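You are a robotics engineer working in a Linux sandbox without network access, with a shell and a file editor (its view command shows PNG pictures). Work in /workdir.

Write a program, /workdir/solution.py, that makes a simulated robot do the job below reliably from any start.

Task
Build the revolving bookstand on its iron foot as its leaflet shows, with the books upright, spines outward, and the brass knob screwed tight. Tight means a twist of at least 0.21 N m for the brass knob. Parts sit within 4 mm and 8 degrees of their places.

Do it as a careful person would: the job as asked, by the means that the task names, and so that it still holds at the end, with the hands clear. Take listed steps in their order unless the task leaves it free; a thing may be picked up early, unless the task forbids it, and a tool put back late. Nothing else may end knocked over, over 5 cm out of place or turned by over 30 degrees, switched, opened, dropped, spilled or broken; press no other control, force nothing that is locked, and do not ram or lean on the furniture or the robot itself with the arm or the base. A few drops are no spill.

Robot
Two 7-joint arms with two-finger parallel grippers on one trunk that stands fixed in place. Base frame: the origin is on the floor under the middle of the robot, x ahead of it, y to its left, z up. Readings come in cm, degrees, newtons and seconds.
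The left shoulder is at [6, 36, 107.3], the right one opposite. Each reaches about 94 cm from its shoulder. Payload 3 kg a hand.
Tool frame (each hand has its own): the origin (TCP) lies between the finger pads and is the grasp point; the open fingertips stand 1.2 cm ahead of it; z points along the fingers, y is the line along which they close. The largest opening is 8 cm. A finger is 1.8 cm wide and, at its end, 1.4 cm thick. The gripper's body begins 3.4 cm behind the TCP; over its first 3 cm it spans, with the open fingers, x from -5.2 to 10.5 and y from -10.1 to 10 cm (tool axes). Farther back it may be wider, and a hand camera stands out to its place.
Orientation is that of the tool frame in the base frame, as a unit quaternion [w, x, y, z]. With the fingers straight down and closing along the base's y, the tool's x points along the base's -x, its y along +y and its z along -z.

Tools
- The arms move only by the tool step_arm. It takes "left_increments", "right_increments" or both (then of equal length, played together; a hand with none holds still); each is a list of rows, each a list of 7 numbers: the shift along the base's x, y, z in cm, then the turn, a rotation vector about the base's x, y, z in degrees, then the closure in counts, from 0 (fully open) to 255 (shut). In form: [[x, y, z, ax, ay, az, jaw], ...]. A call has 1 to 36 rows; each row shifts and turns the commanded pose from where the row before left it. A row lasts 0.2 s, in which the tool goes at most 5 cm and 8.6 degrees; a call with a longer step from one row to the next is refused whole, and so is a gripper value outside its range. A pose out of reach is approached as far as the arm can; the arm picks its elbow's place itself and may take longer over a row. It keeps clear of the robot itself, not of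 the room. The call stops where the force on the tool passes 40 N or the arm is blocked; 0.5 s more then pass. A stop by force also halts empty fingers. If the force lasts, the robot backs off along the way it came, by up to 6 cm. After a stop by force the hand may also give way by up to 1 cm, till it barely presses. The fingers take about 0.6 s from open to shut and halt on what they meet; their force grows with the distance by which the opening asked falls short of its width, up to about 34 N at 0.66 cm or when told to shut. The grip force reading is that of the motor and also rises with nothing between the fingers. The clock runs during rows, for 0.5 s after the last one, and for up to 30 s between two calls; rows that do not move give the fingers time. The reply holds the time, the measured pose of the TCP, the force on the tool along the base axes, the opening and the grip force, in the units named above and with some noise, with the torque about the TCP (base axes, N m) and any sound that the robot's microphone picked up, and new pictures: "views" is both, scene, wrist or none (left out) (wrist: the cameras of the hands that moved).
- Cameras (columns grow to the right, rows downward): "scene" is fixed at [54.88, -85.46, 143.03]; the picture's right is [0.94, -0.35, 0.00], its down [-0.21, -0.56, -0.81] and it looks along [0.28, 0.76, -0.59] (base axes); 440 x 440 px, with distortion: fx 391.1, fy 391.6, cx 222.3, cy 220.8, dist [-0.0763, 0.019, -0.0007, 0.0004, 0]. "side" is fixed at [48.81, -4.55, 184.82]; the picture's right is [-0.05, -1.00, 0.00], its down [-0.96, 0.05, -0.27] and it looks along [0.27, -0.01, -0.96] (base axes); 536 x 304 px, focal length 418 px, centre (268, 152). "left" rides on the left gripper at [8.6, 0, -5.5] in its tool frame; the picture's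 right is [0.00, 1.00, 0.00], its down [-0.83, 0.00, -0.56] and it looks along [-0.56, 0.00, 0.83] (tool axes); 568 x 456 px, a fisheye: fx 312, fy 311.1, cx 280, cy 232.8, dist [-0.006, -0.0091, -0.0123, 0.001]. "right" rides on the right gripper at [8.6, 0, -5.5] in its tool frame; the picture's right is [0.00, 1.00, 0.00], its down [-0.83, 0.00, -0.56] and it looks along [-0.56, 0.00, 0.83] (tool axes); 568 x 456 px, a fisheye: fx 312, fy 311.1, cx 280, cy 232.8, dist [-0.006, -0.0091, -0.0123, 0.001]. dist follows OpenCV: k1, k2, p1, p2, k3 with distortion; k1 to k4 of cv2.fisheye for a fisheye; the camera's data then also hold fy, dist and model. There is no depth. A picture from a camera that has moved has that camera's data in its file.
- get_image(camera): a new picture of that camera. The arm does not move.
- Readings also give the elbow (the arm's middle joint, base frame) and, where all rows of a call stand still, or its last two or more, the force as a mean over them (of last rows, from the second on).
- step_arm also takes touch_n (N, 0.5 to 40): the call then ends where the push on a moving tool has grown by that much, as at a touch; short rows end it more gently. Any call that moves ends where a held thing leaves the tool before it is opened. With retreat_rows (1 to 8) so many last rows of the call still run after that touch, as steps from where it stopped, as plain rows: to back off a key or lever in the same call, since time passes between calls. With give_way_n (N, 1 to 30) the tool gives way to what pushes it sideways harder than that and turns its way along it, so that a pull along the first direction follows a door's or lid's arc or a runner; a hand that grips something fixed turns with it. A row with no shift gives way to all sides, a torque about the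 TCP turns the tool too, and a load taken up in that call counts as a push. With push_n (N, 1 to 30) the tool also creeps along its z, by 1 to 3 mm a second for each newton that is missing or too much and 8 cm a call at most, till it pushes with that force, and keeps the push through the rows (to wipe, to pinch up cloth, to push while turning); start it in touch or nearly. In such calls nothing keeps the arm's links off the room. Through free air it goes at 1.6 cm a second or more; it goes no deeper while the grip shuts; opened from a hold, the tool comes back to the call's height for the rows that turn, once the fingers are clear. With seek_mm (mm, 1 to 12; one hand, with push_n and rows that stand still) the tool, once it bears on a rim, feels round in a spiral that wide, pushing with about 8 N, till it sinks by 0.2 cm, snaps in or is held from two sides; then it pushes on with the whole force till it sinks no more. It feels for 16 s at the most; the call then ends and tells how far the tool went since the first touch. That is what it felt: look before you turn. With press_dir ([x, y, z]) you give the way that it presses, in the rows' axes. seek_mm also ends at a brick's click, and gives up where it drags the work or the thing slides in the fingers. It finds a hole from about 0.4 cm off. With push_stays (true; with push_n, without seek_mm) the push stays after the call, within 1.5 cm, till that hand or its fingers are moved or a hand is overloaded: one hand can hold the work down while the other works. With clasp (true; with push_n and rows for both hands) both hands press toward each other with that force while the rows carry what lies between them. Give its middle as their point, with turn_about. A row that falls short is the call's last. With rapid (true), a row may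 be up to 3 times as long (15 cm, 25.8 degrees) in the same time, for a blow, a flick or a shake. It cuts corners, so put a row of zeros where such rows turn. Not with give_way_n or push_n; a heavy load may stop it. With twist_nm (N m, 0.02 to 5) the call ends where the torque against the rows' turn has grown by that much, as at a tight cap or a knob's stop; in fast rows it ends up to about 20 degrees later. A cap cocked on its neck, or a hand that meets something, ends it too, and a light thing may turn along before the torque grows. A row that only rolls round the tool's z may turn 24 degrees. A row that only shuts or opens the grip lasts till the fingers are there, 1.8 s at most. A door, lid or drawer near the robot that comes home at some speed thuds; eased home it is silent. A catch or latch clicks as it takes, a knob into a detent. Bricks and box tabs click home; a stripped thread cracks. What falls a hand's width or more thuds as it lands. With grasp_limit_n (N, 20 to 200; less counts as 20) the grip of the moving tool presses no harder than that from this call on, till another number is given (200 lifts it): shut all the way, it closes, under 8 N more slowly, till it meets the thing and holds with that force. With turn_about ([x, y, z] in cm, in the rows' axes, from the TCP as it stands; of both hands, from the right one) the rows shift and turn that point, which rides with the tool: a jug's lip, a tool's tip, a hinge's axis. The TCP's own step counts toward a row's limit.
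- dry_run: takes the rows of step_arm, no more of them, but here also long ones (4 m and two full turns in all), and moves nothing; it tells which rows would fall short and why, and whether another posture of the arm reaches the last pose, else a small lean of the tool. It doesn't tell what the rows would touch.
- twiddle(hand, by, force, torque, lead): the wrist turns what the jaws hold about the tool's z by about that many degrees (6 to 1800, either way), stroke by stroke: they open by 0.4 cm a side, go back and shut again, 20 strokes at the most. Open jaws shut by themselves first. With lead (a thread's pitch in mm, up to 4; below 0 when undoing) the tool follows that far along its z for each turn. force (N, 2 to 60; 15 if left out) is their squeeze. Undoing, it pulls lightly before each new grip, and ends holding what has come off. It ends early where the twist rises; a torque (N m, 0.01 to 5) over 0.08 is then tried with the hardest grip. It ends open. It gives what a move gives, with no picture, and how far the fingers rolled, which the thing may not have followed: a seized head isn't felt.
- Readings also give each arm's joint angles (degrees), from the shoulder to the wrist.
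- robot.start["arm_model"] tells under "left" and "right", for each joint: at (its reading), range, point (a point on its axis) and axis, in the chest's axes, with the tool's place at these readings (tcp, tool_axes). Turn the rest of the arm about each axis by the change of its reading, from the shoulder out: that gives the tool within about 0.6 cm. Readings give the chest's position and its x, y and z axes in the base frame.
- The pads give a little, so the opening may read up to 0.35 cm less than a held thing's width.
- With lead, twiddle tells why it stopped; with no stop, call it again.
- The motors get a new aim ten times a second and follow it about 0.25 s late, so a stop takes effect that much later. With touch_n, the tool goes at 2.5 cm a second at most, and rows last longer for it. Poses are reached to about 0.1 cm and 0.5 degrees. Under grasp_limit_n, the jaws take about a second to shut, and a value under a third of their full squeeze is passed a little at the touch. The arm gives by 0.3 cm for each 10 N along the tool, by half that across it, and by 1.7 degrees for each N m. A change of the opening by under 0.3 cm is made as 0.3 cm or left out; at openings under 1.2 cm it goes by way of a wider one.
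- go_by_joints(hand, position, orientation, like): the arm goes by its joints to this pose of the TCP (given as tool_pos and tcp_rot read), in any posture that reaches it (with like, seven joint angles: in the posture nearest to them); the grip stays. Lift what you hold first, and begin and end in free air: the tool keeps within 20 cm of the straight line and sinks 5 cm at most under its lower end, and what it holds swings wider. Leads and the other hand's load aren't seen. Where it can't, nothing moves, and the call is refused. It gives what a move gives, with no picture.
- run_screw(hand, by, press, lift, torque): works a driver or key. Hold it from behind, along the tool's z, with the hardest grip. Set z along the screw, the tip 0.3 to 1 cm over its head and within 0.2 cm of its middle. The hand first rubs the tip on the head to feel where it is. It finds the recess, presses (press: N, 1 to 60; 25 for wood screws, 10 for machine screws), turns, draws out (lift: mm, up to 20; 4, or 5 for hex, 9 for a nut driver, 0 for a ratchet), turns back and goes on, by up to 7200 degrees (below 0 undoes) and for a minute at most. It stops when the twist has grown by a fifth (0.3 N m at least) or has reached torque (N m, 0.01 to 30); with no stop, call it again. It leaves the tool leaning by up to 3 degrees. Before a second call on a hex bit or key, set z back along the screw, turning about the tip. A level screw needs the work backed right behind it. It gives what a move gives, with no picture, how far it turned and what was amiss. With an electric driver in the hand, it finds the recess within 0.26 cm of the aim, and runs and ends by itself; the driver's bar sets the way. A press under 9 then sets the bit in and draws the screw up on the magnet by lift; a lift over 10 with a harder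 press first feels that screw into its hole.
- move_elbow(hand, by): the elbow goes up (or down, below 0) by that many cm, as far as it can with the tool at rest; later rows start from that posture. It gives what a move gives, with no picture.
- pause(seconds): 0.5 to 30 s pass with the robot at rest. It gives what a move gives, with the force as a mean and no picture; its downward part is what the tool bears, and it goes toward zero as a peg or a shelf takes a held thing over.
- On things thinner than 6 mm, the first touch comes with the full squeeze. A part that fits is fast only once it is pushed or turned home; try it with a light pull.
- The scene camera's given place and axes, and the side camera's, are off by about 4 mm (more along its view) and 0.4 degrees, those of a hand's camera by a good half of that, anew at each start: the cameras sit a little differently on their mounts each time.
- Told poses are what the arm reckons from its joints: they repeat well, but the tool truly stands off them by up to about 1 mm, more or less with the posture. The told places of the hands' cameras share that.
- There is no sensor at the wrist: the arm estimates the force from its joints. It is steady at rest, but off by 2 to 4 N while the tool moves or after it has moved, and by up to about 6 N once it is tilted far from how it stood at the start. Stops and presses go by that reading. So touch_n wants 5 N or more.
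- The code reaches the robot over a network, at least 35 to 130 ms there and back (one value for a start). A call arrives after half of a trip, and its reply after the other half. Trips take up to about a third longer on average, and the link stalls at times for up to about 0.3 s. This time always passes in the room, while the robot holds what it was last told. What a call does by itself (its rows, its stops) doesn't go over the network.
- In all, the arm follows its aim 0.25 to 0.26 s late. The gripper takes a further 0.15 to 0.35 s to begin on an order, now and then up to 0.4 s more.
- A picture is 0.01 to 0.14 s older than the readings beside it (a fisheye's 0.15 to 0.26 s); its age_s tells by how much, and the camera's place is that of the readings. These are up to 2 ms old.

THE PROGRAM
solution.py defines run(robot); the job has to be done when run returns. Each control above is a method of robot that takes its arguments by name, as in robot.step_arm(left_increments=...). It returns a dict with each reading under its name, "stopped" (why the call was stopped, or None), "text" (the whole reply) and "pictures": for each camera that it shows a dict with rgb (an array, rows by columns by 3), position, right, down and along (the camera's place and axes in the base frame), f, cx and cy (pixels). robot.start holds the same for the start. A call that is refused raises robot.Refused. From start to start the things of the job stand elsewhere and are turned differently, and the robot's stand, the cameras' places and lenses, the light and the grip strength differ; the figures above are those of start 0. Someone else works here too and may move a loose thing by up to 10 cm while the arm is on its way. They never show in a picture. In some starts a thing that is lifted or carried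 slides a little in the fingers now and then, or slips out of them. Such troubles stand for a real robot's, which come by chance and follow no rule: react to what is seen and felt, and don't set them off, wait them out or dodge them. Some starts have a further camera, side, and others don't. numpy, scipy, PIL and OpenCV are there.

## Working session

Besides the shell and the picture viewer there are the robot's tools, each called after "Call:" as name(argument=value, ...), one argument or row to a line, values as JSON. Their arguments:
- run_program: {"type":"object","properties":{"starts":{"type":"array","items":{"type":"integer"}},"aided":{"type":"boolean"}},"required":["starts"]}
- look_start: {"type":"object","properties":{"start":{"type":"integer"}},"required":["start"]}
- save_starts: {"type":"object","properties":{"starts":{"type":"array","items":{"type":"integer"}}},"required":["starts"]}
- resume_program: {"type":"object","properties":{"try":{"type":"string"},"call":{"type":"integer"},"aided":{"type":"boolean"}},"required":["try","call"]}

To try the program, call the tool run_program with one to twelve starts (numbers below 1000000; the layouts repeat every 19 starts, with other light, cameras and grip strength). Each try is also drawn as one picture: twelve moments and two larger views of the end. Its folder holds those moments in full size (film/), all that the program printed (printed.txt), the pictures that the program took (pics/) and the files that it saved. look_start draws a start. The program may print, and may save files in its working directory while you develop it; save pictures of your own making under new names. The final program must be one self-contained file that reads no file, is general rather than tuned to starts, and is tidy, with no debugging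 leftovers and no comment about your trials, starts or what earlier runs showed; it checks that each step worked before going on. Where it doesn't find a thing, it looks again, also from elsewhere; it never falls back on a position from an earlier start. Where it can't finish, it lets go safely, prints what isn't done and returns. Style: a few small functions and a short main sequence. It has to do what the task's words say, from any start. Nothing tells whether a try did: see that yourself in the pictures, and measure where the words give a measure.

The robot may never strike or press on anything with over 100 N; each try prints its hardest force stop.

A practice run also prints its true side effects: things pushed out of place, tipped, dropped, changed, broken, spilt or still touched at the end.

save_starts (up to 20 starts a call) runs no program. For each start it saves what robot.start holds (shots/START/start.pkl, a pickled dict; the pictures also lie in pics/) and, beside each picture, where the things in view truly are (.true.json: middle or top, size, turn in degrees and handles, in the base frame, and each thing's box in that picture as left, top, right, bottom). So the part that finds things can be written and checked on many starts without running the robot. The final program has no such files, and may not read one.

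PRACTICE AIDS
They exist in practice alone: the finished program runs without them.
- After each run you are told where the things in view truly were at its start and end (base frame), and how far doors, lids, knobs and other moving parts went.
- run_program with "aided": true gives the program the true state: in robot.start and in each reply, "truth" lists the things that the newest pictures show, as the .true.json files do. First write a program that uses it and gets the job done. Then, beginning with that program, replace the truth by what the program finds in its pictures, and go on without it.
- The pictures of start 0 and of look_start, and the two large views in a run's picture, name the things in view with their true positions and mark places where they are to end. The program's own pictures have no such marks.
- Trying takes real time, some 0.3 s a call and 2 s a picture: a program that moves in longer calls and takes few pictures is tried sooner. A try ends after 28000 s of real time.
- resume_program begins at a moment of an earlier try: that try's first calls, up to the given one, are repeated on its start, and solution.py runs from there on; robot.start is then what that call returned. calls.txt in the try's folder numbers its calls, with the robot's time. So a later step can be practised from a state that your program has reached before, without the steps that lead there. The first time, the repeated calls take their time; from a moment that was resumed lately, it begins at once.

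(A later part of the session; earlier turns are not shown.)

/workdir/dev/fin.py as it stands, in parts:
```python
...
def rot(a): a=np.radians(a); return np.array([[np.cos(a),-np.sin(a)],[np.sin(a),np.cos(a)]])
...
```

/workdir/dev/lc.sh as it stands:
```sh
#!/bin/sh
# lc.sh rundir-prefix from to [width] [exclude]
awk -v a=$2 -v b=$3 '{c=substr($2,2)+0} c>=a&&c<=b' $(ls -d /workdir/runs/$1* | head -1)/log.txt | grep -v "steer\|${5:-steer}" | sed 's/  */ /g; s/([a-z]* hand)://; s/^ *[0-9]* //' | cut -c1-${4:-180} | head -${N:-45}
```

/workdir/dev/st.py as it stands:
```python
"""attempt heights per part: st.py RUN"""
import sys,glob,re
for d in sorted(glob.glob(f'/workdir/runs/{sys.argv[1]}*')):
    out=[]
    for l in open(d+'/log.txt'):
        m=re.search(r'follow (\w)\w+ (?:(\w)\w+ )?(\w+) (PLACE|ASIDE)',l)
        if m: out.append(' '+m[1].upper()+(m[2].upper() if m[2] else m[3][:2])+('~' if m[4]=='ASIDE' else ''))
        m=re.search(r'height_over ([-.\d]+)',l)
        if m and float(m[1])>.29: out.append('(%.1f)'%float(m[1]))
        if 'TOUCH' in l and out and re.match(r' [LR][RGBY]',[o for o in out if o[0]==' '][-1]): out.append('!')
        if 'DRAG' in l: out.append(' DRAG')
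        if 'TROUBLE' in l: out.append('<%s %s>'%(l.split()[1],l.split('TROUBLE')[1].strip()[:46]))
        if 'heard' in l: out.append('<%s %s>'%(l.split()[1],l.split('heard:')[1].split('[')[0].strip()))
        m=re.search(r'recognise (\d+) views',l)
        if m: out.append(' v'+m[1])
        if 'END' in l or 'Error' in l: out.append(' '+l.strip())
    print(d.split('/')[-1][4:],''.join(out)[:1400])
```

Call:
run_program(
  starts=[107,108,109,110,111],
)

```text
start 107: the program ran to its end; ended at 1496 s after 725 calls; force stops 0; side effects: none; picture: runs/065_start107/film.png
truly, at the start (base frame, cm): iron foot middle [83.0, 0.1, 77.4], turned 0.0 degrees; turning shelf middle [80.0, 18.9, 81.6], turned -88.0 degrees; divider panel middle [72.6, 33.4, 79.8], turned -90.0 degrees; divider panel middle [76.9, 33.4, 79.8], turned -90.0 degrees; divider panel middle [81.2, 33.4, 79.8], turned -90.0 degrees; divider panel middle [85.5, 33.3, 79.8], turned -90.0 degrees; corner post middle [72.0, -38.1, 80.1], turned -90.0 degrees; corner post middle [76.3, -38.1, 80.1], turned -90.0 degrees; corner post middle [80.6, -38.1, 80.1], turned -90.0 degrees; corner post middle [84.9, -38.2, 80.1], turned -90.0 degrees; red miniature book middle [60.6, 3.3, 78.7], turned 131.0 degrees; red miniature book middle [68.0, -19.8, 78.7], turned 0.0 degrees; blue miniature book middle [62.2, -16.5, 78.7], turned -90.0 degrees; blue miniature book middle [63.2, 33.5, 78.7], turned 10.0 degrees; yellow miniature book middle [67.9, 8.9, 78.7], turned -43.0 degrees; yellow miniature book middle [65.6, -30.8, 78.7], turned -176.0 degrees
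truly, at the end (base frame, cm): iron foot middle [68.6, 1.0, 77.4], turned -112.0 degrees; turning shelf middle [68.5, 1.0, 83.6], turned 136.0 degrees; divider panel middle [70.8, 4.9, 82.0], turned 46.0 degrees; divider panel middle [64.6, 3.3, 82.0], turned 136.0 degrees; divider panel middle [72.5, -1.3, 82.0], turned -43.0 degrees; divider panel middle [66.3, -3.0, 82.0], turned -134.0 degrees; corner post middle [77.8, 1.2, 82.1], turned -159.0 degrees; corner post middle [68.7, -8.3, 82.1], turned -50.0 degrees; corner post middle [59.2, 0.8, 82.1], turned -13.0 degrees; corner post middle [68.3, 10.3, 82.1], turned -104.0 degrees; red miniature book middle [64.8, -1.5, 82.1], turned -43.0 degrees; red miniature book middle [62.5, 0.8, 82.1], turned -43.0 degrees; blue miniature book middle [68.8, -5.1, 82.1], turned 47.0 degrees; blue miniature book middle [71.0, -2.8, 82.1], turned 47.0 degrees; yellow miniature book middle [74.7, 1.3, 82.1], turned 136.0 degrees; yellow miniature book middle [72.4, 3.5, 82.1], turned 138.0 degrees
the shelf isn't where it was expected
Done.

start 108: the program ran to its end; ended at 1476 s after 692 calls; force stops 0; side effects: none; picture: runs/065_start108/film.png
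truly, at the start (base frame, cm): iron foot middle [82.1, -7.0, 77.4], turned -173.0 degrees; turning shelf middle [79.5, 14.9, 81.6], turned 16.0 degrees; divider panel middle [75.1, 29.5, 79.8], turned -90.0 degrees; divider panel middle [79.4, 29.5, 79.8], turned -90.0 degrees; divider panel middle [83.7, 29.4, 79.8], turned -90.0 degrees; divider panel middle [88.0, 29.4, 79.8], turned -90.0 degrees; corner post middle [75.0, -42.0, 80.1], turned -90.0 degrees; corner post middle [79.3, -42.0, 80.1], turned -90.0 degrees; corner post middle [83.6, -42.1, 80.1], turned -90.0 degrees; corner post middle [87.9, -42.1, 80.1], turned -90.0 degrees; red miniature book middle [65.1, 13.5, 78.7], turned -90.0 degrees; red miniature book middle [65.0, -32.5, 78.7], turned -90.0 degrees; blue miniature book middle [63.3, -20.0, 78.7], turned 75.0 degrees; blue miniature book middle [60.8, 27.6, 78.7], turned 157.0 degrees; yellow miniature book middle [60.3, 1.3, 78.7], turned 46.0 degrees; yellow miniature book middle [65.0, -38.5, 78.7], turned -90.0 degrees
truly, at the end (base frame, cm): iron foot middle [68.5, -0.9, 77.4], turned -103.0 degrees; turning shelf middle [68.5, -1.0, 83.6], turned 51.0 degrees; divider panel middle [64.3, 1.0, 82.0], turned 141.0 degrees; divider panel middle [72.6, -2.9, 82.0], turned -39.0 degrees; divider panel middle [66.6, -5.2, 82.0], turned -128.0 degrees; divider panel middle [70.4, 3.1, 82.0], turned 51.0 degrees; corner post middle [69.5, -10.2, 82.1], turned 37.0 degrees; corner post middle [59.2, -2.0, 82.1], turned -38.0 degrees; corner post middle [67.5, 8.3, 82.1], turned -128.0 degrees; corner post middle [77.8, 0.0, 82.1], turned -38.0 degrees; red miniature book middle [74.6, -0.3, 82.1], turned 141.0 degrees; red miniature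 book middle [72.0, 1.7, 82.1], turned 142.0 degrees; blue miniature book middle [67.9, 5.1, 82.1], turned -129.0 degrees; blue miniature book middle [65.9, 2.5, 82.1], turned -129.0 degrees; yellow miniature book middle [62.5, -1.7, 82.1], turned -38.0 degrees; yellow miniature book middle [65.0, -3.8, 82.1], turned -38.0 degrees
Done.

start 109: the program ran to its end; ended at 1549 s after 714 calls; force stops 0; side effects: none; picture: runs/065_start109/film.png
truly, at the start (base frame, cm): iron foot middle [74.0, -4.6, 77.4], turned 165.0 degrees; turning shelf middle [81.0, 15.0, 81.6], turned -88.0 degrees; divider panel middle [73.5, 29.5, 79.8], turned -90.0 degrees; divider panel middle [77.8, 29.5, 79.8], turned -90.0 degrees; divider panel middle [82.1, 29.5, 79.8], turned -90.0 degrees; divider panel middle [86.4, 29.5, 79.8], turned -90.0 degrees; corner post middle [73.5, -42.0, 80.1], turned -90.0 degrees; corner post middle [77.8, -42.0, 80.1], turned -90.0 degrees; corner post middle [82.1, -42.0, 80.1], turned -90.0 degrees; corner post middle [86.4, -42.0, 80.1], turned -90.0 degrees; red miniature book middle [65.0, 18.9, 78.7], turned 122.0 degrees; red miniature book middle [61.3, -32.4, 78.7], turned -177.0 degrees; blue miniature book middle [63.5, -20.5, 78.7], turned -90.0 degrees; blue miniature book middle [61.9, 30.3, 78.7], turned -22.0 degrees; yellow miniature book middle [60.7, 0.5, 78.7], turned 36.0 degrees; yellow miniature book middle [68.1, -37.5, 78.7], turned 173.0 degrees
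truly, at the end (base frame, cm): iron foot middle [68.7, -2.1, 77.4], turned 134.0 degrees; turning shelf middle [68.6, -2.1, 83.6], turned -32.0 degrees; divider panel middle [73.0, -3.6, 82.0], turned 148.0 degrees; divider panel middle [64.2, -0.6, 82.0], turned 148.0 degrees; divider panel middle [67.1, -6.4, 82.0], turned -123.0 degrees; divider panel middle [70.0, 2.2, 82.0], turned 58.0 degrees; corner post middle [70.6, -11.2, 82.1], turned -108.0 degrees; corner post middle [59.5, -4.1, 82.1], turned 148.0 degrees; corner post middle [66.6, 7.0, 82.1], turned -91.0 degrees; corner post middle [77.7, -0.1, 82.1], turned -47.0 degrees; red miniature book middle [71.8, 1.0, 82.1], turned 148.0 degrees; red miniature book middle [74.5, -0.8, 82.1], turned 147.0 degrees; blue miniature book middle [67.2, 4.0, 82.1], turned -122.0 degrees; blue miniature book middle [65.5, 1.2, 82.1], turned -122.0 degrees; yellow miniature book middle [62.5, -3.5, 82.1], turned -32.0 degrees; yellow miniature book middle [65.4, -5.4, 82.1], turned -32.0 degrees
the shelf isn't where it was expected
Done.

start 110: the program ran to its end; ended at 2019 s after 888 calls; force stops 0; side effects: none; picture: runs/065_start110/film.png
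truly, at the start (base frame, cm): iron foot middle [77.6, -7.4, 77.4], turned -92.0 degrees; turning shelf middle [81.9, 13.9, 81.6], turned -90.0 degrees; divider panel middle [75.0, 28.7, 79.8], turned -92.0 degrees; divider panel middle [79.3, 28.5, 79.8], turned -92.0 degrees; divider panel middle [83.6, 28.4, 79.8], turned -92.0 degrees; divider panel middle [87.9, 28.2, 79.8], turned -92.0 degrees; corner post middle [72.3, -42.8, 80.1], turned -92.0 degrees; corner post middle [76.6, -42.9, 80.1], turned -92.0 degrees; corner post middle [80.9, -43.1, 80.1], turned -92.0 degrees; corner post middle [85.2, -43.2, 80.1], turned -92.0 degrees; red miniature book middle [66.8, -6.6, 78.7], turned -45.0 degrees; red miniature book middle [62.7, -32.9, 78.7], turned -92.0 degrees; blue miniature book middle [66.7, -39.8, 78.7], turned 131.0 degrees; blue miniature book middle [62.2, 22.8, 78.7], turned -3.0 degrees; yellow miniature book middle [61.3, 3.0, 78.7], turned 103.0 degrees; yellow miniature book middle [60.6, -39.8, 78.7], turned 6.0 degrees
truly, at the end (base frame, cm): iron foot middle [68.6, -3.1, 77.4], turned -78.0 degrees; turning shelf middle [68.6, -3.1, 83.6], turned -34.0 degrees; divider panel middle [72.9, -4.7, 82.0], turned 147.0 degrees; divider panel middle [64.4, -1.6, 82.0], turned 146.0 degrees; divider panel middle [67.1, -7.4, 82.0], turned 56.0 degrees; divider panel middle [70.2, 1.2, 82.0], turned 57.0 degrees; corner post middle [77.8, -1.3, 82.1], turned -159.0 degrees; corner post middle [70.5, -12.3, 82.1], turned 67.0 degrees; corner post middle [59.5, -4.9, 82.1], turned 163.0 degrees; corner post middle [66.9, 6.0, 82.1], turned -43.0 degrees; red miniature book middle [72.0, 0.1, 82.1], turned 147.0 degrees; red miniature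 book middle [74.5, -1.7, 82.1], turned 147.0 degrees; blue miniature book middle [67.4, 3.1, 82.1], turned -124.0 degrees; blue miniature book middle [65.4, 0.3, 82.1], turned -124.0 degrees; yellow miniature book middle [62.7, -4.6, 82.1], turned -33.0 degrees; yellow miniature book middle [65.4, -6.3, 82.1], turned -33.0 degrees
the blue book slipped out of the fingers
the green book slipped out of the fingers
the yellow book slipped out of the fingers
Done.

start 111: the program ran to its end; ended at 1443 s after 705 calls; force stops 0; side effects: none; picture: runs/065_start111/film.png
truly, at the start (base frame, cm): iron foot middle [83.1, 1.5, 77.4], turned 159.0 degrees; turning shelf middle [81.0, 20.0, 81.6], turned -88.0 degrees; divider panel middle [73.5, 34.5, 79.8], turned -90.0 degrees; divider panel middle [77.8, 34.5, 79.8], turned -90.0 degrees; divider panel middle [82.1, 34.5, 79.8], turned -90.0 degrees; divider panel middle [86.4, 34.5, 79.8], turned -90.0 degrees; corner post middle [73.5, -37.0, 80.1], turned -90.0 degrees; corner post middle [77.8, -37.0, 80.1], turned -90.0 degrees; corner post middle [82.1, -37.0, 80.1], turned -90.0 degrees; corner post middle [86.4, -37.0, 80.1], turned -90.0 degrees; red miniature book middle [66.8, 15.9, 78.7], turned 87.0 degrees; red miniature book middle [66.0, -32.4, 78.7], turned 177.0 degrees; blue miniature book middle [69.1, -22.9, 78.7], turned -87.0 degrees; blue miniature book middle [59.6, 32.3, 78.7], turned 96.0 degrees; yellow miniature book middle [57.6, 12.4, 78.7], turned 179.0 degrees; yellow miniature book middle [73.9, -17.2, 78.7], turned -99.0 degrees
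truly, at the end (base frame, cm): iron foot middle [68.9, -2.0, 77.4], turned -113.0 degrees; turning shelf middle [68.9, -2.0, 83.6], turned -36.0 degrees; divider panel middle [64.7, -0.3, 82.0], turned 143.0 degrees; divider panel middle [73.1, -3.8, 82.0], turned -36.0 degrees; divider panel middle [67.1, -6.2, 82.0], turned -126.0 degrees; divider panel middle [70.6, 2.2, 82.0], turned 54.0 degrees; corner post middle [70.3, -11.3, 82.1], turned -141.0 degrees; corner post middle [59.7, -3.4, 82.1], turned -67.0 degrees; corner post middle [67.5, 7.1, 82.1], turned 69.0 degrees; corner post middle [78.1, -0.7, 82.1], turned -37.0 degrees; red miniature book middle [74.9, -0.9, 82.1], turned 143.0 degrees; red miniature book middle [72.3, 0.9, 82.1], turned 144.0 degrees; blue miniature book middle [67.9, 4.0, 82.1], turned -127.0 degrees; blue miniature book middle [65.9, 1.4, 82.1], turned -127.0 degrees; yellow miniature book middle [65.4, -5.0, 82.1], turned -36.0 degrees; yellow miniature book middle [62.9, -3.1, 82.1], turned -36.0 degrees
Done.
```

```bash
cd /workdir && cp -rl runs/065_* keep/ 2>/dev/null; ls runs/065_start110 runs/065_start110/film; cd dev; python3 st.py 065
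```

```text
runs/065_start110:
calls.txt
film
film.png
log.txt
pics
printed.txt
solution.py
state.pkl

runs/065_start110/film:
00_0s.png
01_38s.png
02_137s.png
03_204s.png
04_296s.png
05_415s.png
06_671s.png
07_933s.png
08_1147s.png
09_1368s.png
10_1704s.png
11_2019s.png
start107  v12 LY~ RR~ Lfo~ Lsh<c87 the shelf isn't where it was expected> v12 Lsh LG~ LB~ RY~ Ldi Ldi Ldi Ldi Rpo Rpo Rpo Rpo RB RB RR RR LG LG LY LY v12 Rto Rkn~ Rkn(0.8) v12 1496 c725 END cpu 144 pics 211
start108  v12 LR~ RY~ Rfo~ Lsh LB~ LG~ RR~ Ldi Ldi Ldi RY~ Ldi Rpo Rpo Rpo Rpo LB LB LR LR RG RG! RY RY v12 Rto Rkn(0.7) v12 1476 c692 END cpu 127 pics 197
start109  v12 RY~ LG~ Rfo~ Lsh<c87 the shelf isn't where it was expected> v12 Lsh LB~ LR~ Ldi Ldi Ldi Ldi RY~ Rpo Rpo Rpo Rpo LB LB LR LR RG RG~ RG RY RY v12 Rto Rkn(0.8) v12 1549 c714 END cpu 148 pics 211
start110  v12 v16 RY~ LR~ RG~ RY~ Rfo~ Lsh RR~ RB~<c180 the blue book slipped out of the fingers> v12 v16 RB~ Ldi Ldi Ldi Ldi Rpo(0.8)(0.8)(0.8) Rpo Rpo Rpo LB LB LR LR RG RG<c590 the green book slipped out of the fingers> v12 v16 RG RY RY<c696 the yellow book slipped out of the fingers> v12 v16 RY v12 v16 Rto Lkn(0.7) v12 2019 c888 END cpu 306 pics 267
start111  v12 Rfo~ Lsh RY~ RB~ RR~ LG~ Ldi Ldi Ldi Ldi Rpo Rpo Rpo Rpo LB LB LR LR~ LR RG RG RY~ RY RY~ RY v12 Rto Rkn(0.8) v12 1443 c705 END cpu 129 pics 202
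```

View /workdir/runs/065_start110/film.png

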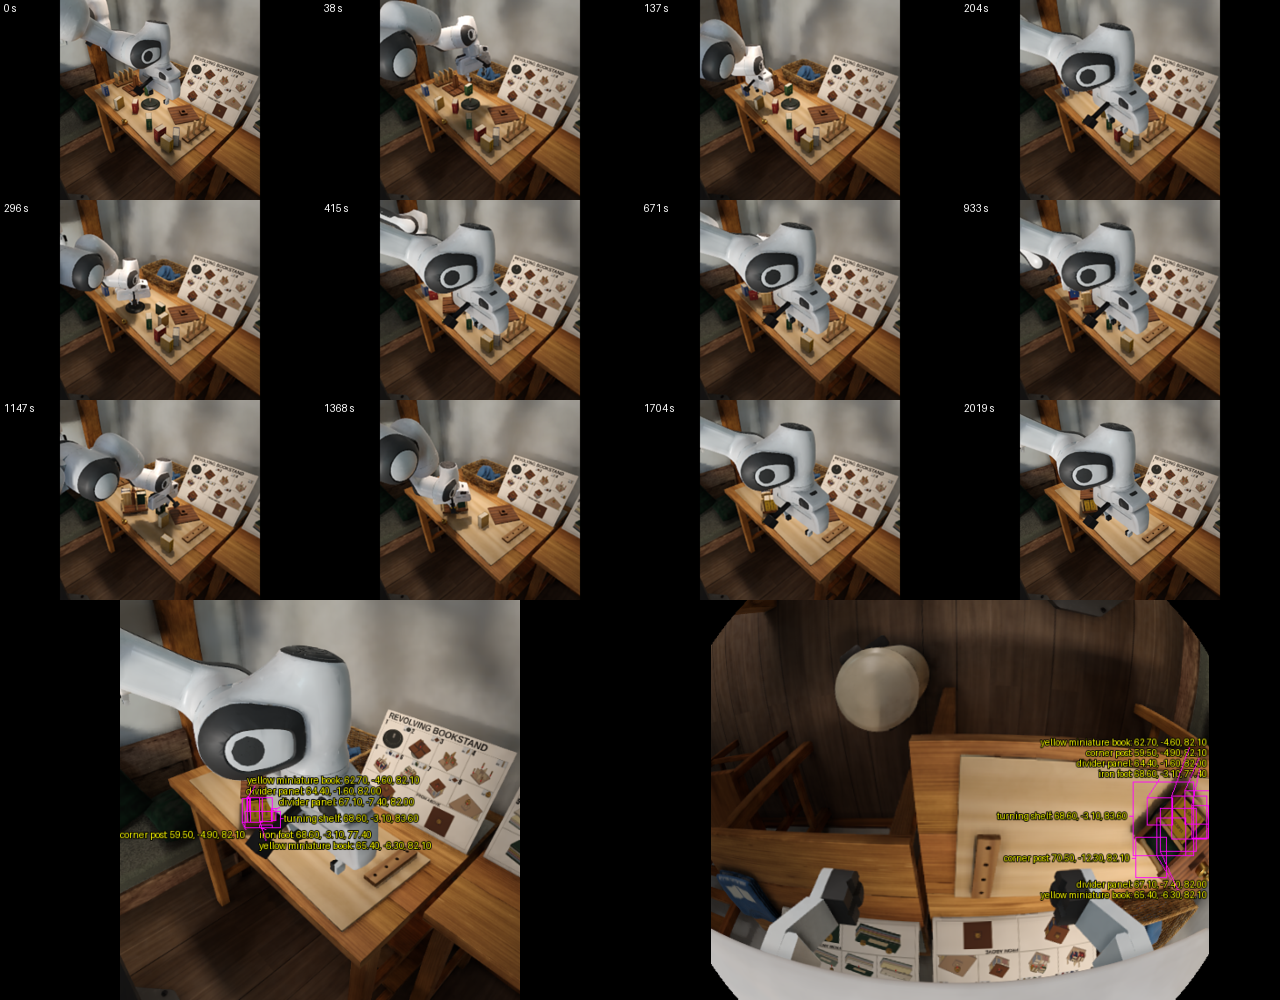

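```bash
cd /workdir/dev && cat > ck.py <<'E'
"""ck.py < lines: name shelfx shelfy yaw | 4 posts x y | books x y yaw ..."""
import sys,numpy as np
from fin import rot
for l in sys.stdin:
    a,p,b=l.split('|'); n,*a=a.split(); a=np.array(a,float); P=np.array(p.split(),float).reshape(-1,2); B=np.array(b.split(),float).reshape(-1,3)
    c=(a[:2]+P.sum(0))/(1+len(P)); y=a[2]; y+=np.mean([(np.degrees(np.arctan2(*(q-c)[::-1]))-y)%90-45 for q in P]); e=[]
    for x in B:
        k=round((x[2]-90-y)/90); an=y+90*k; u,w=rot(-an)@(x[:2]-c); e.append((k%4,u-4.45,w+(1.08 if w>-2.6 else 4.2),x[2]-90-an))
    print(n,' '.join('b%d%+.2f%+.2f%+.0f'%x for x in e),'max %.2f'%max(np.hypot(x[1],x[2]) for x in e))
E
python3 ck.py <<'E'
107 68.5 1.0 136 | 77.8 1.2 68.7 -8.3 59.2 0.8 68.3 10.3 | 64.8 -1.5 -43 62.5 0.8 -43 68.8 -5.1 47 71.0 -2.8 47 74.7 1.3 136 72.4 3.5 138
108 68.5 -1.0 51 | 69.5 -10.2 59.2 -2.0 67.5 8.3 77.8 0 | 74.6 -0.3 141 72.0 1.7 142 67.9 5.1 -129 65.9 2.5 -129 62.5 -1.7 -38 65.0 -3.8 -38
109 68.6 -2.1 -32 | 70.6 -11.2 59.5 -4.1 66.6 7.0 77.7 -0.1 | 71.8 1.0 148 74.5 -0.8 147 67.2 4.0 -122 65.5 1.2 -122 62.5 -3.5 -32 65.4 -5.4 -32
110 68.6 -3.1 -34 | 77.8 -1.3 70.5 -12.3 59.5 -4.9 66.9 6.0 | 72.0 0.1 147 74.5 -1.7 147 67.4 3.1 -124 65.4 0.3 -124 62.7 -4.6 -33 65.4 -6.3 -33
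111 68.9 -2.0 -36 | 70.3 -11.3 59.7 -3.4 67.5 7.1 78.1 -0.7 | 74.9 -0.9 143 72.3 0.9 144 67.9 4.0 -127 65.9 1.4 -127 65.4 -5.0 -36 62.9 -3.1 -36
E
grep -h twiddle ../runs/065_*/log.txt | cut -c1-330; tail -30 ../runs/065_start110/calls.txt | cut -c1-60 | grep -i image | head -20; cat pv.py | head -20
```

```text
107 b1-0.09+0.14+1 b1-0.16+0.01+1 b2-0.01+0.00+1 b2-0.02+0.07+1 b3+0.06-0.07-0 b3+0.05-0.01+2 max 0.16
108 b0-0.09-0.12-0 b0-0.17+0.04+1 b1-0.17-0.16-0 b1-0.24+0.00-0 b2-0.13-0.02+1 b2-0.06+0.12+1 max 0.24
109 b1-0.11+0.05+1 b1-0.18-0.07-0 b2+0.02-0.18+1 b2-0.06-0.03+1 b3+0.02-0.18+1 b3+0.05+0.16+1 max 0.19
110 b1+0.09+0.10+1 b1-0.02+0.14+1 b2+0.06-0.26-0 b2+0.16+0.06-0 b3+0.10+0.08+1 b3+0.01+0.15+1 max 0.27
111 b1+0.05+0.07-1 b1-0.05+0.11+0 b2-0.04-0.08-1 b2+0.02+0.08-1 b3-0.00+0.02+0 b3-0.05-0.00+0 max 0.12
1347 c692     * twiddle {'hand': 'right', 'by': 1080, 'lead': 1.25, 'torque': 0.28} None ['fingers rolled: 920.0']
1410 c693     * twiddle {'hand': 'right', 'by': 1080, 'lead': 1.25, 'torque': 0.28} None ['fingers rolled: 900.0']
1434 c694     * twiddle {'hand': 'right', 'by': 1080, 'lead': 1.25, 'torque': 0.28} the twist at the wrist rose to the torque asked for ['fingers rolled: 62.0']
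1307 c658     * twiddle {'hand': 'right', 'by': 1080, 'lead': 1.25, 'torque': 0.28} None ['fingers rolled: 900.0']
1370 c659     * twiddle {'hand': 'right', 'by': 1080, 'lead': 1.25, 'torque': 0.28} None ['fingers rolled: 910.0']
1409 c660     * twiddle {'hand': 'right', 'by': 1080, 'lead': 1.25, 'torque': 0.28} the twist at the wrist rose to the torque asked for ['fingers rolled: 242.0']
1385 c681     * twiddle {'hand': 'right', 'by': 1080, 'lead': 1.25, 'torque': 0.28} None ['fingers rolled: 900.0']
1448 c682     * twiddle {'hand': 'right', 'by': 1080, 'lead': 1.25, 'torque': 0.28} None ['fingers rolled: 910.0']
1485 c683     * twiddle {'hand': 'right', 'by': 1080, 'lead': 1.25, 'torque': 0.28} the twist at the wrist rose to the torque asked for ['fingers rolled: 184.0']
1871 c855     * twiddle {'hand': 'left', 'by': 1080, 'lead': 1.25, 'torque': 0.28} None ['fingers rolled: 910.0']
1932 c856     * twiddle {'hand': 'left', 'by': 1080, 'lead': 1.25, 'torque': 0.28} None ['fingers rolled: 910.0']
1956 c857     * twiddle {'hand': 'left', 'by': 1080, 'lead': 1.25, 'torque': 0.28} the twist at the wrist rose to the torque asked for ['fingers rolled: 101.0']
1279 c672     * twiddle {'hand': 'right', 'by': 1080, 'lead': 1.25, 'torque': 0.28} None ['fingers rolled: 900.0']
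1343 c673     * twiddle {'hand': 'right', 'by': 1080, 'lead': 1.25, 'torque': 0.28} None ['fingers rolled: 910.0']
1383 c674     * twiddle {'hand': 'right', 'by': 1080, 'lead': 1.25, 'torque': 0.28} the twist at the wrist rose to the torque asked for ['fingers rolled: 264.0']
864 1977.3 s get_image
866 1979.6 s get_image
868 1983.1 s get_image
870 1986.6 s get_image
872 1989.1 s get_image
874 1992.2 s get_image
877 1999.3 s get_image
879 2001.6 s get_image
881 2005.1 s get_image
883 2008.6 s get_image
885 2010.8 s get_image
887 2014.0 s get_image
"""pv.py run call... : crops of the program's pictures by log call number"""
import pickle,cv2,numpy as np,glob,sys
d=glob.glob(f'/workdir/keep/{sys.argv[1]}*')[0]; S=pickle.load(open(d+'/state.pkl','rb'))
files=[f for f in sorted(glob.glob(d+'/pics/*.png'),key=lambda f:int(f.split('/')[-1].split('_')[0])) if '/000_' not in f]
calls=[p['call'] for p in S['pics']]; ims=[]
for c in map(int,sys.argv[2:]):
    i=int(np.argmin(np.abs(np.array(calls)-c))); im=cv2.imread(files[i])[60:400,110:450].copy(); cv2.putText(im,str(calls[i]),(5,20),0,.6,(0,0,255),2); ims.append(im)
    print([(k,p) for k,s,J,p in S['joints'] if c<k<c+3])
ims+=[0*ims[0]]*(-len(ims)%3)
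cv2.imwrite('/workdir/v/a.png',np.vstack([np.hstack(ims[i:i+3]) for i in range(0,len(ims),3)]))
```

```bash
cd /workdir/dev && N=14 sh lc.sh 065_start107 78 125 170; N=14 sh lc.sh 065_start109 78 125 170; python3 pv.py 065_start110 864 866 868 870 879 883 >/dev/null
```

```text
c81 -> confirm foot [68.55 1.02 74.90 y82.5 t0.0] s0.74/84 
c81 follow left shelf PLACE cost -8.4 [79.95 18.93 74.90 y91.5 t0.1] -> [68.55 1.02 76.90 y-130.5 t0.0]
c83 -> confirm foot [68.59 1.04 74.90 y-130.5 t0.0] s0.76/98 
c83 pick w1.8 s1.8 g[ 0. 0. 11.55]
c87 !! pick the shelf isn't where it was expected
c87 TROUBLE the shelf isn't where it was expected
c87 let_go 
c117 recognise 12 views
c117 -> recognise True placed 0; weak/tilted: 
c117 follow left shelf PLACE cost -5.0 [77.04 15.27 74.90 y2.3 t0.0] -> [68.57 1.01 76.90 y-130.5 t0.0]
c119 -> confirm foot [68.58 1.02 74.90 y-130.5 t0.0] s0.73/98 
c119 pick w1.8 s1.8 g[ 0. 0. 11.55]
c123 -> confirm shelf [77.09 15.33 74.90 y2.3 t0.0] s0.75/174 
c80 -> confirm foot [68.59 -1.94 74.90 y58.5 t0.0] s0.57/94 
c80 follow left shelf PLACE cost -8.1 [80.99 14.89 74.88 y92.0 t0.1] -> [68.59 -1.94 76.90 y58.5 t0.0]
c83 -> confirm foot [68.66 -2.11 74.90 y58.5 t0.0] s0.68/98 
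c83 pick w1.8 s1.8 g[ 0. 0. 11.55]
c87 !! pick the shelf isn't where it was expected
c87 TROUBLE the shelf isn't where it was expected
c87 let_go 
c117 recognise 12 views
c117 -> recognise True placed 0; weak/tilted: 
c117 follow left shelf PLACE cost -6.1 [81.58 11.94 74.89 y0.8 t0.0] -> [68.68 -2.13 76.90 y58.5 t0.0]
c119 -> confirm foot [68.64 -2.12 74.90 y58.5 t0.0] s0.67/98 
c119 pick w1.8 s1.8 g[ 0. 0. 11.55]
c123 -> confirm shelf [81.63 11.99 74.89 y0.7 t0.0] s0.76/174 
```

View /workdir/v/a.png

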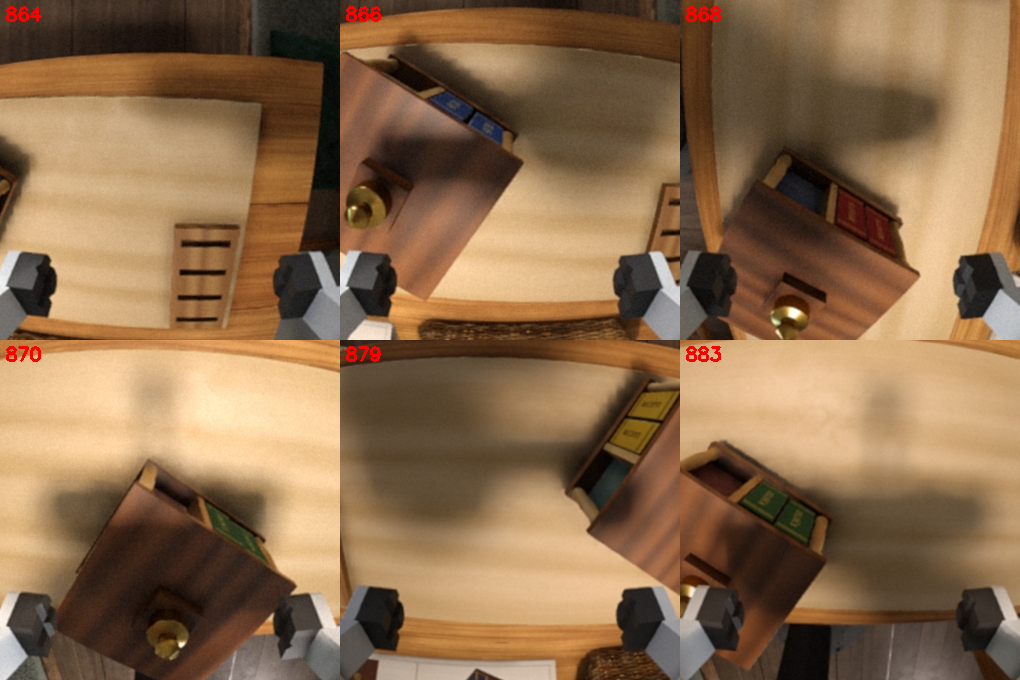

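```bash
cd /workdir && cat src/b_shapes.py src/e_books.py
```

```text
# ---------------------------------------------------------------- shapes

TABLE, MAT, BASKET, TABLE_BACK, TABLE_SIDES = 74.05, 74.9, 84.0, 95.3, (-55, 42)
ROUND = np.array([(np.cos(a), np.sin(a)) for a in np.radians(np.arange(0, 360, 15))])
SPIRAL = np.array([np.sqrt(index) * ROUND[9 * index % 24] for index in range(14)])
SQUARE = np.array([(1, 1), (-1, 1), (-1, -1), (1, -1)], float)


def patch(xs, ys, zs):
    return np.stack(np.meshgrid(xs, ys, zs), -1).reshape(-1, 3).astype(float)


def box_points(middle, half, spacing):
    """Points all over the faces of a box."""
    grid = patch(*(np.linspace(-h, h, int(2 * h / spacing) + 2) for h in half))
    return middle + grid[(np.abs(grid) >= half).any(1)]


def inside(points, boxes, margin=0.0):
    x, y, z = np.moveaxis(points, -1, 0)
    return np.any([(abs(x - middle[0]) < half[0] + margin) & (abs(y - middle[1]) < half[1] + margin)
                   & (abs(z - middle[2]) < half[2] + margin) for middle, half in boxes], 0)


class Shape:
    """A part's edges, points on its surface, and boxes inside it that hide what lies behind.

    A body is an outline, scaled by a profile of (size, height) from bottom to top. A line is a further
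    edge, with the normals of the faces beside it. The part looks the same after each turn by period."""

    def __init__(self, period, bodies, lines=(), only_lines=False):
        self.period, self.edges, self.cloud, self.cores = period, [], [], []
        for outline, profile in bodies:
            self.add_body(outline, np.array([(0, profile[0][1]), *profile, (0, profile[-1][1])], float))
        if only_lines:
            self.edges.clear()
        for line in lines:
            self.add_edge(*np.array(line, float), True)
        self.points, self.tangents, self.one_face, self.other_face, self.sharp, self.weights = (
            np.array(column) for column in zip(*self.edges))
        self.cloud, self.cores = np.vstack(self.cloud), np.array(self.cores)
        self.height, self.radius = self.cloud[:, 2].max(), length(self.cloud - self.cloud.mean(0)).max()
        self.sparse = self.cloud[np.unique(np.round(self.cloud / 0.6), axis=0, return_index=True)[1]]
        self.inner = np.vstack([middle + patch(*(np.linspace(-h, h, int(4 * h) + 4)[1:-1] for h in half))
                                for middle, half in self.cores])
        self.flips = np.array([np.eye(4), turn(z=180), *(shift(z=self.height) @ [turn(x=180), turn(y=180)])])

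    def add_edge(self, start, end, one_face, other_face, sharp=False):
        span = length(end - start)
        count = int(np.ceil(span / 0.6))
        for share in (np.arange(count) + 0.5) / max(count, 1):
            self.edges.append((start + share * (end - start), unit(end - start), one_face, other_face,
                               sharp or one_face @ other_face < 0.6, span / count))

    def add_body(self, outline, profile):
        mesh = np.array([np.c_[size * outline, np.full(len(outline), z)] for size, z in profile])
        ahead = np.roll(mesh, -1, 1)
        faces = unit(np.cross(ahead[1:] - mesh[:-1], mesh[1:] - ahead[:-1]))
        for i, k in np.ndindex(faces.shape[:2]):
            if i:
                self.add_edge(mesh[i, k], ahead[i, k], faces[i - 1, k], faces[i, k])
            if profile[i + 1, 1] > profile[i, 1]:
                self.add_edge(mesh[i, k], mesh[i + 1, k], faces[i, k - 1], faces[i, k])
            quad = np.array([[mesh[i, k], ahead[i, k]], [mesh[i + 1, k], ahead[i + 1, k]]])
            across, along = (int(length(np.diff(quad, axis=axis)).max() / 0.22) + 2 for axis in (1, 0))
            self.cloud.append(np.linspace(*np.linspace(quad[:, 0], quad[:, 1], across, axis=1), along).reshape(-1, 3))
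        inner = outline.max(0) * (1 if len(outline) == 4 else 0.68)
        for (size, low), (next_size, high) in zip(profile, profile[1:]):
            if high > low + 0.3:
                self.cores.append([(0, 0, (low + high) / 2), (*inner * min(size, next_size), (high - low) / 2)])

    def outline(self, pose, eye):
        """Points, tangents and lengths of the edges that face the eye."""
        sight = carry_points(inverse(pose), eye[None]) - self.points
        one, other = dot(self.one_face, sight) > 0, dot(self.other_face, sight) > 0
        shown = np.where(self.sharp, one | other, one != other)
        return carry_points(pose, self.points[shown]), self.tangents[shown] @ pose[:3, :3].T, self.weights[shown]

    def resting(self, pose, floor=MAT):
        return shift(z=floor - pose[2, 3] - (self.cloud @ pose[2, :3]).min()) @ pose


def rim(outline, height):
    """The lines round a hole."""
    corners = np.c_[outline, np.full(len(outline), height)]
    return [(start, end, UP, UP) for start, end in zip(corners, np.roll(corners, -1, 0))]


def slab(width, thickness, height, *lines):
    return Shape(180, [(SQUARE * [width / 2, thickness / 2], [(1, 0), (1, height)])], *lines)


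QUARTERS, RACK = spins(90), (-6.45, -2.15, 2.15, 6.45)
SOCKETS = [line for quarter in QUARTERS for outline in (SQUARE * [2.85, 0.44] + [4.5, 1.1], ROUND * 0.41 + 6.6)
           for line in rim(outline @ quarter[:2, :2].T, 1.38)]
SHAPES = {
    "table": Shape(180, [(SQUARE, [(1, -1), (1, 0)])], rim(SQUARE * [21, 48.5], 0)),
    "mat": slab(32.8, 81.9, MAT - TABLE),
    "divider rack": slab(16.9, 7.6, 1.25, [line for x in RACK for line in rim(SQUARE * [0.48, 2.9] + [x, 0], 1.25)]),
    "post rack": slab(16.9, 4, 1.33, [line for x in RACK for line in rim(ROUND * 0.46 + [x, 0], 1.33)]),
    "shelf": Shape(90, [(SQUARE, [(7.48, 0), (7.48, 1.38), (1.48, 1.38), (1.48, 10), (0.88, 10), (0.88, 11.75), (0.74, 12)]),
                        (ROUND, [(0.38, 12), (0.38, 13.35)])], SOCKETS),
    "top": Shape(90, [(SQUARE, [(7.48, 0), (7.48, 0.78), (1.98, 0.78), (1.98, 2.16)])], rim(SQUARE * 0.95, 2.16)),
    "foot": Shape(0, [(ROUND, [(6.18, 0), (6.18, 0.5), (4.53, 1.75), (4.53, 2), (0.58, 2), (0.58, 4.85), (0.4, 5.08)])]),
    "stand": slab(16.8, 16.8, 10.8),
    "mouth": slab(7.8, 5.6, 1),
    "clearing": slab(20, 20, 1),
    "book": slab(5.45, 2.95, 7.6),
    "divider": slab(5.55, 0.78, 9.46),
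    "post": Shape(0, [(ROUND, [(0.3, 0), (0.39, 0.1), (0.39, 0.9), (0.64, 0.9), (0.64, 1.8), (0.51, 2.1), (0.62, 4.6),
                               (0.52, 8.15), (0.64, 8.45), (0.64, 9.4)])]),
    "knob": Shape(0, [(ROUND, [(1.49, 0), (1.49, 1.4), (0.65, 1.69), (0.58, 2.16), (0.85, 2.74), (0.71, 3.1), (0.16, 3.56)])]),
}


def hand_boxes(opening):
    """The hand as boxes (middle, half size) in its tool frame."""
    boxes = [[(0, 0, -7), (2.1, 10.3, 3.6)], [(-3.7, 0, -6.7), (1.6, 2, 2.1)], [(8.95, 0, -6.9), (1.75, 1.3, 1.95)],
             [(0, 0, -12.2), (3.2, 8.9, 3.6)], [(0, 0, -15), (4.6, 4.6, 4.7)]]
    for side in (1, -1):
        for out, z, half in ((0.75, 0.2, (0.9, 0.75, 1.02)), (1.4, -1.4, (1, 0.8, 0.6)), (1.75, -2.7, (1.1, 0.95, 0.7))):
            boxes.append([(0, side * (opening / 2 + out), z), half])
    return np.array(boxes)


class Part:
    def __init__(self, kind, pose):
        self.kind, self.shape, self.pose, self.colour = kind, SHAPES[kind], pose, None
        self.support, self.seen, self.misfits = 0.0, 0.0, np.zeros((4, 4))

    def __str__(self):
        return f"{self.colour} {self.kind}" if self.colour else self.kind

    def twin(self, pose=None):
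        twin = Part(self.kind, self.pose if pose is None else pose)
        twin.shape = self.shape
        return twin

    def middle(self):
        return self.pose[:3, 3] + self.pose[:3, 2] * self.shape.height / 2

    def cloud(self):
        return carry_points(self.pose, self.shape.cloud)

    def overlaps(self, other):
        """Whether the two would be inside each other."""
        small, large = sorted((self, other), key=lambda part: len(part.shape.inner))
        points = carry_points(inverse(large.pose) @ small.pose, small.shape.inner)
        return inside(points, large.shape.cores, 0.4 * (small.kind == large.kind == "post")).mean() > 0.25

    def is_at(self, pose, distance, angle):
        """Whether the part has this pose, or one that looks the same."""
        if length(self.middle() - pose[:3, 3] - pose[:3, 2] * self.shape.height / 2) > distance:
            return False
        turns = inverse(pose) @ self.pose @ symmetries(self.kind)
        return ((tilt_of(turns) < angle) & (np.abs(yaw_of(turns)) < (angle if self.shape.period else 180))).any()


@functools.cache
def symmetries(kind):
    """The changes of a part's pose that make no difference."""
    shape = SHAPES[kind]
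    if kind in ("book", "divider"):
        return shape.flips[:1 if kind == "book" else 4]
    return spins(shape.period or 15)


# ---------------------------------------------------------------- telling books apart

COVER = patch([-1.6, -0.8, 0, 0.8, 1.6], 1.5, [1.2, 1.8, 4.0, 6.1, 6.6])
SPINE = patch(2.75, [-0.7, 0.7], np.linspace(1.2, 6.6, 8))
TITLE = np.r_[patch(np.linspace(-1.2, 1.2, 9), 1.5, 5.1), patch([-0.1, 0, 0.1], 1.5, [2.75, 2.9, 3.05])]

# Logarithms of red over green, blue over green and brightness: the cloths in the leaflet's order, then paper.
COLOURS = ["red", "blue", "yellow", "green"]
TINTS = np.array([(0.8, 0, 3.7), (-0.18, 0.48, 3.85), (0.22, -0.95, 4.1), (-0.25, -0.24, 3.65), (0.04, -0.07, 4.55)])


def bound_book():
    """A book's shape in full, its spine facing along x: covers, the paper between them, and bands on the spine."""
    x, y, z = np.eye(3)
    quarter = np.array([((-2.72, 1.49, 3.78), (2.72, 1.49, 3.78), y, z), ((-2.52, 1.31, 3.78), (2.43, 1.31, 3.78), z, z),
                        ((2.72, 1.49, 0), (2.72, 1.49, 3.78), x, y), ((-2.72, 1.49, 0), (-2.72, 1.49, 3.78), -x, y),
                        ((-2.52, 1.31, 0), (-2.52, 1.31, 3.66), -x, -x), ((-2.52, 0, 3.66), (-2.52, 1.31, 3.66), -x, z),
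                        ((2.72, 0, 3.78), (2.72, 1.49, 3.78), x, z), ((2.43, 0, 3.76), (2.43, 1.31, 3.76), z, z),
                        ((2.72, 0, 3.24), (2.72, 1.4, 3.24), x, x), ((2.72, 0, 2.77), (2.72, 1.4, 2.77), x, x)])
    lines = np.vstack([quarter * (1, side, end) for side in (1, -1) for end in (1, -1)])
    lines[:, :2, 2] += 3.8
    shape = slab(5.45, 2.95, 7.6, lines, True)
    shape.cores[0, 1] -= (0.25, 0.05, 0.15)
    return shape


BOUND_BOOK = bound_book()


def sightings(views, scene, pose, points, axis):
    """For each view of a face: how good the view is, and the white-balanced colours (NaN where hidden)."""
    points = carry_points(pose, points)
    for view in views:
        sight = view.eye - points.mean(0)
        facing = unit(sight) @ pose[:3, axis]
        shown = view.shows(points, scene) if facing > 0.15 else np.zeros(1)
        if shown.mean() > 0.3:
            yield (shown.mean() * (25 * facing / length(sight)) ** 2,
                   np.where(shown[:, None], view.colours(points) / view.white, np.nan))


def tint_misfits(views, scene, pose, points, axis):
    """How far a face is from each of the tints."""
    misfits = np.zeros(len(TINTS))
    for weight, colours in sightings(views, scene, pose, points, axis):
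        red, green, blue = np.log(np.nanmedian(colours, 0).clip(0) + 8)
        misfits += weight * length((TINTS - [red - green, blue - green, (red + green + blue) / 3]) * [1, 0.8, 0.5])
    return misfits


def title_misfit(views, scene, pose):
    """Below 0 if there is print where this pose puts the title, above 0 if the cover is plain there."""
    misfit = 0.0
    for weight, colours in sightings(views, scene, pose, np.r_[TITLE, TITLE + 0.75 * UP, TITLE - 0.75 * UP], 1):
        ink, above, below = colours[:, :2].mean(1).reshape(3, -1)
        contrast = ((2 * ink - above - below) / (above + below + 20))[~np.isnan(ink + above + below)]
        if len(contrast) > 4:
            misfit += weight * (0.04 - min(abs(contrast.mean()), 0.12))
    return misfit


def read_book(book, views, scene):
    """Add what the views tell of colour, spine and head; then flip the pose so that x points to
    the spine and z to the head."""
    poses = book.pose @ book.shape.flips
    backs = np.array([tint_misfits(views, scene, pose, SPINE, 0) for pose in poses[:2]])
    covers = sum(tint_misfits(views, scene, pose, COVER, 1) for pose in poses[:2])
    titles = np.array([title_misfit(views, scene, pose) for pose in poses])
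    book.misfits += np.tile(covers[:4] + backs[:, :4] + backs[::-1, 4:], (2, 1)) + titles[:, None]
    best = np.argmin(book.misfits.min(1) - 0.008 * poses[:, 2, 2])
    book.pose, book.misfits, book.shape = poses[best], book.misfits[np.arange(4) ^ best], BOUND_BOOK


def name_colours(books):
    """There are two books of each colour."""
    for index, slot in zip(*optimize.linear_sum_assignment(np.repeat([book.misfits[0] for book in books], 2, 1))):
        books[index].colour = COLOURS[slot // 2]
```

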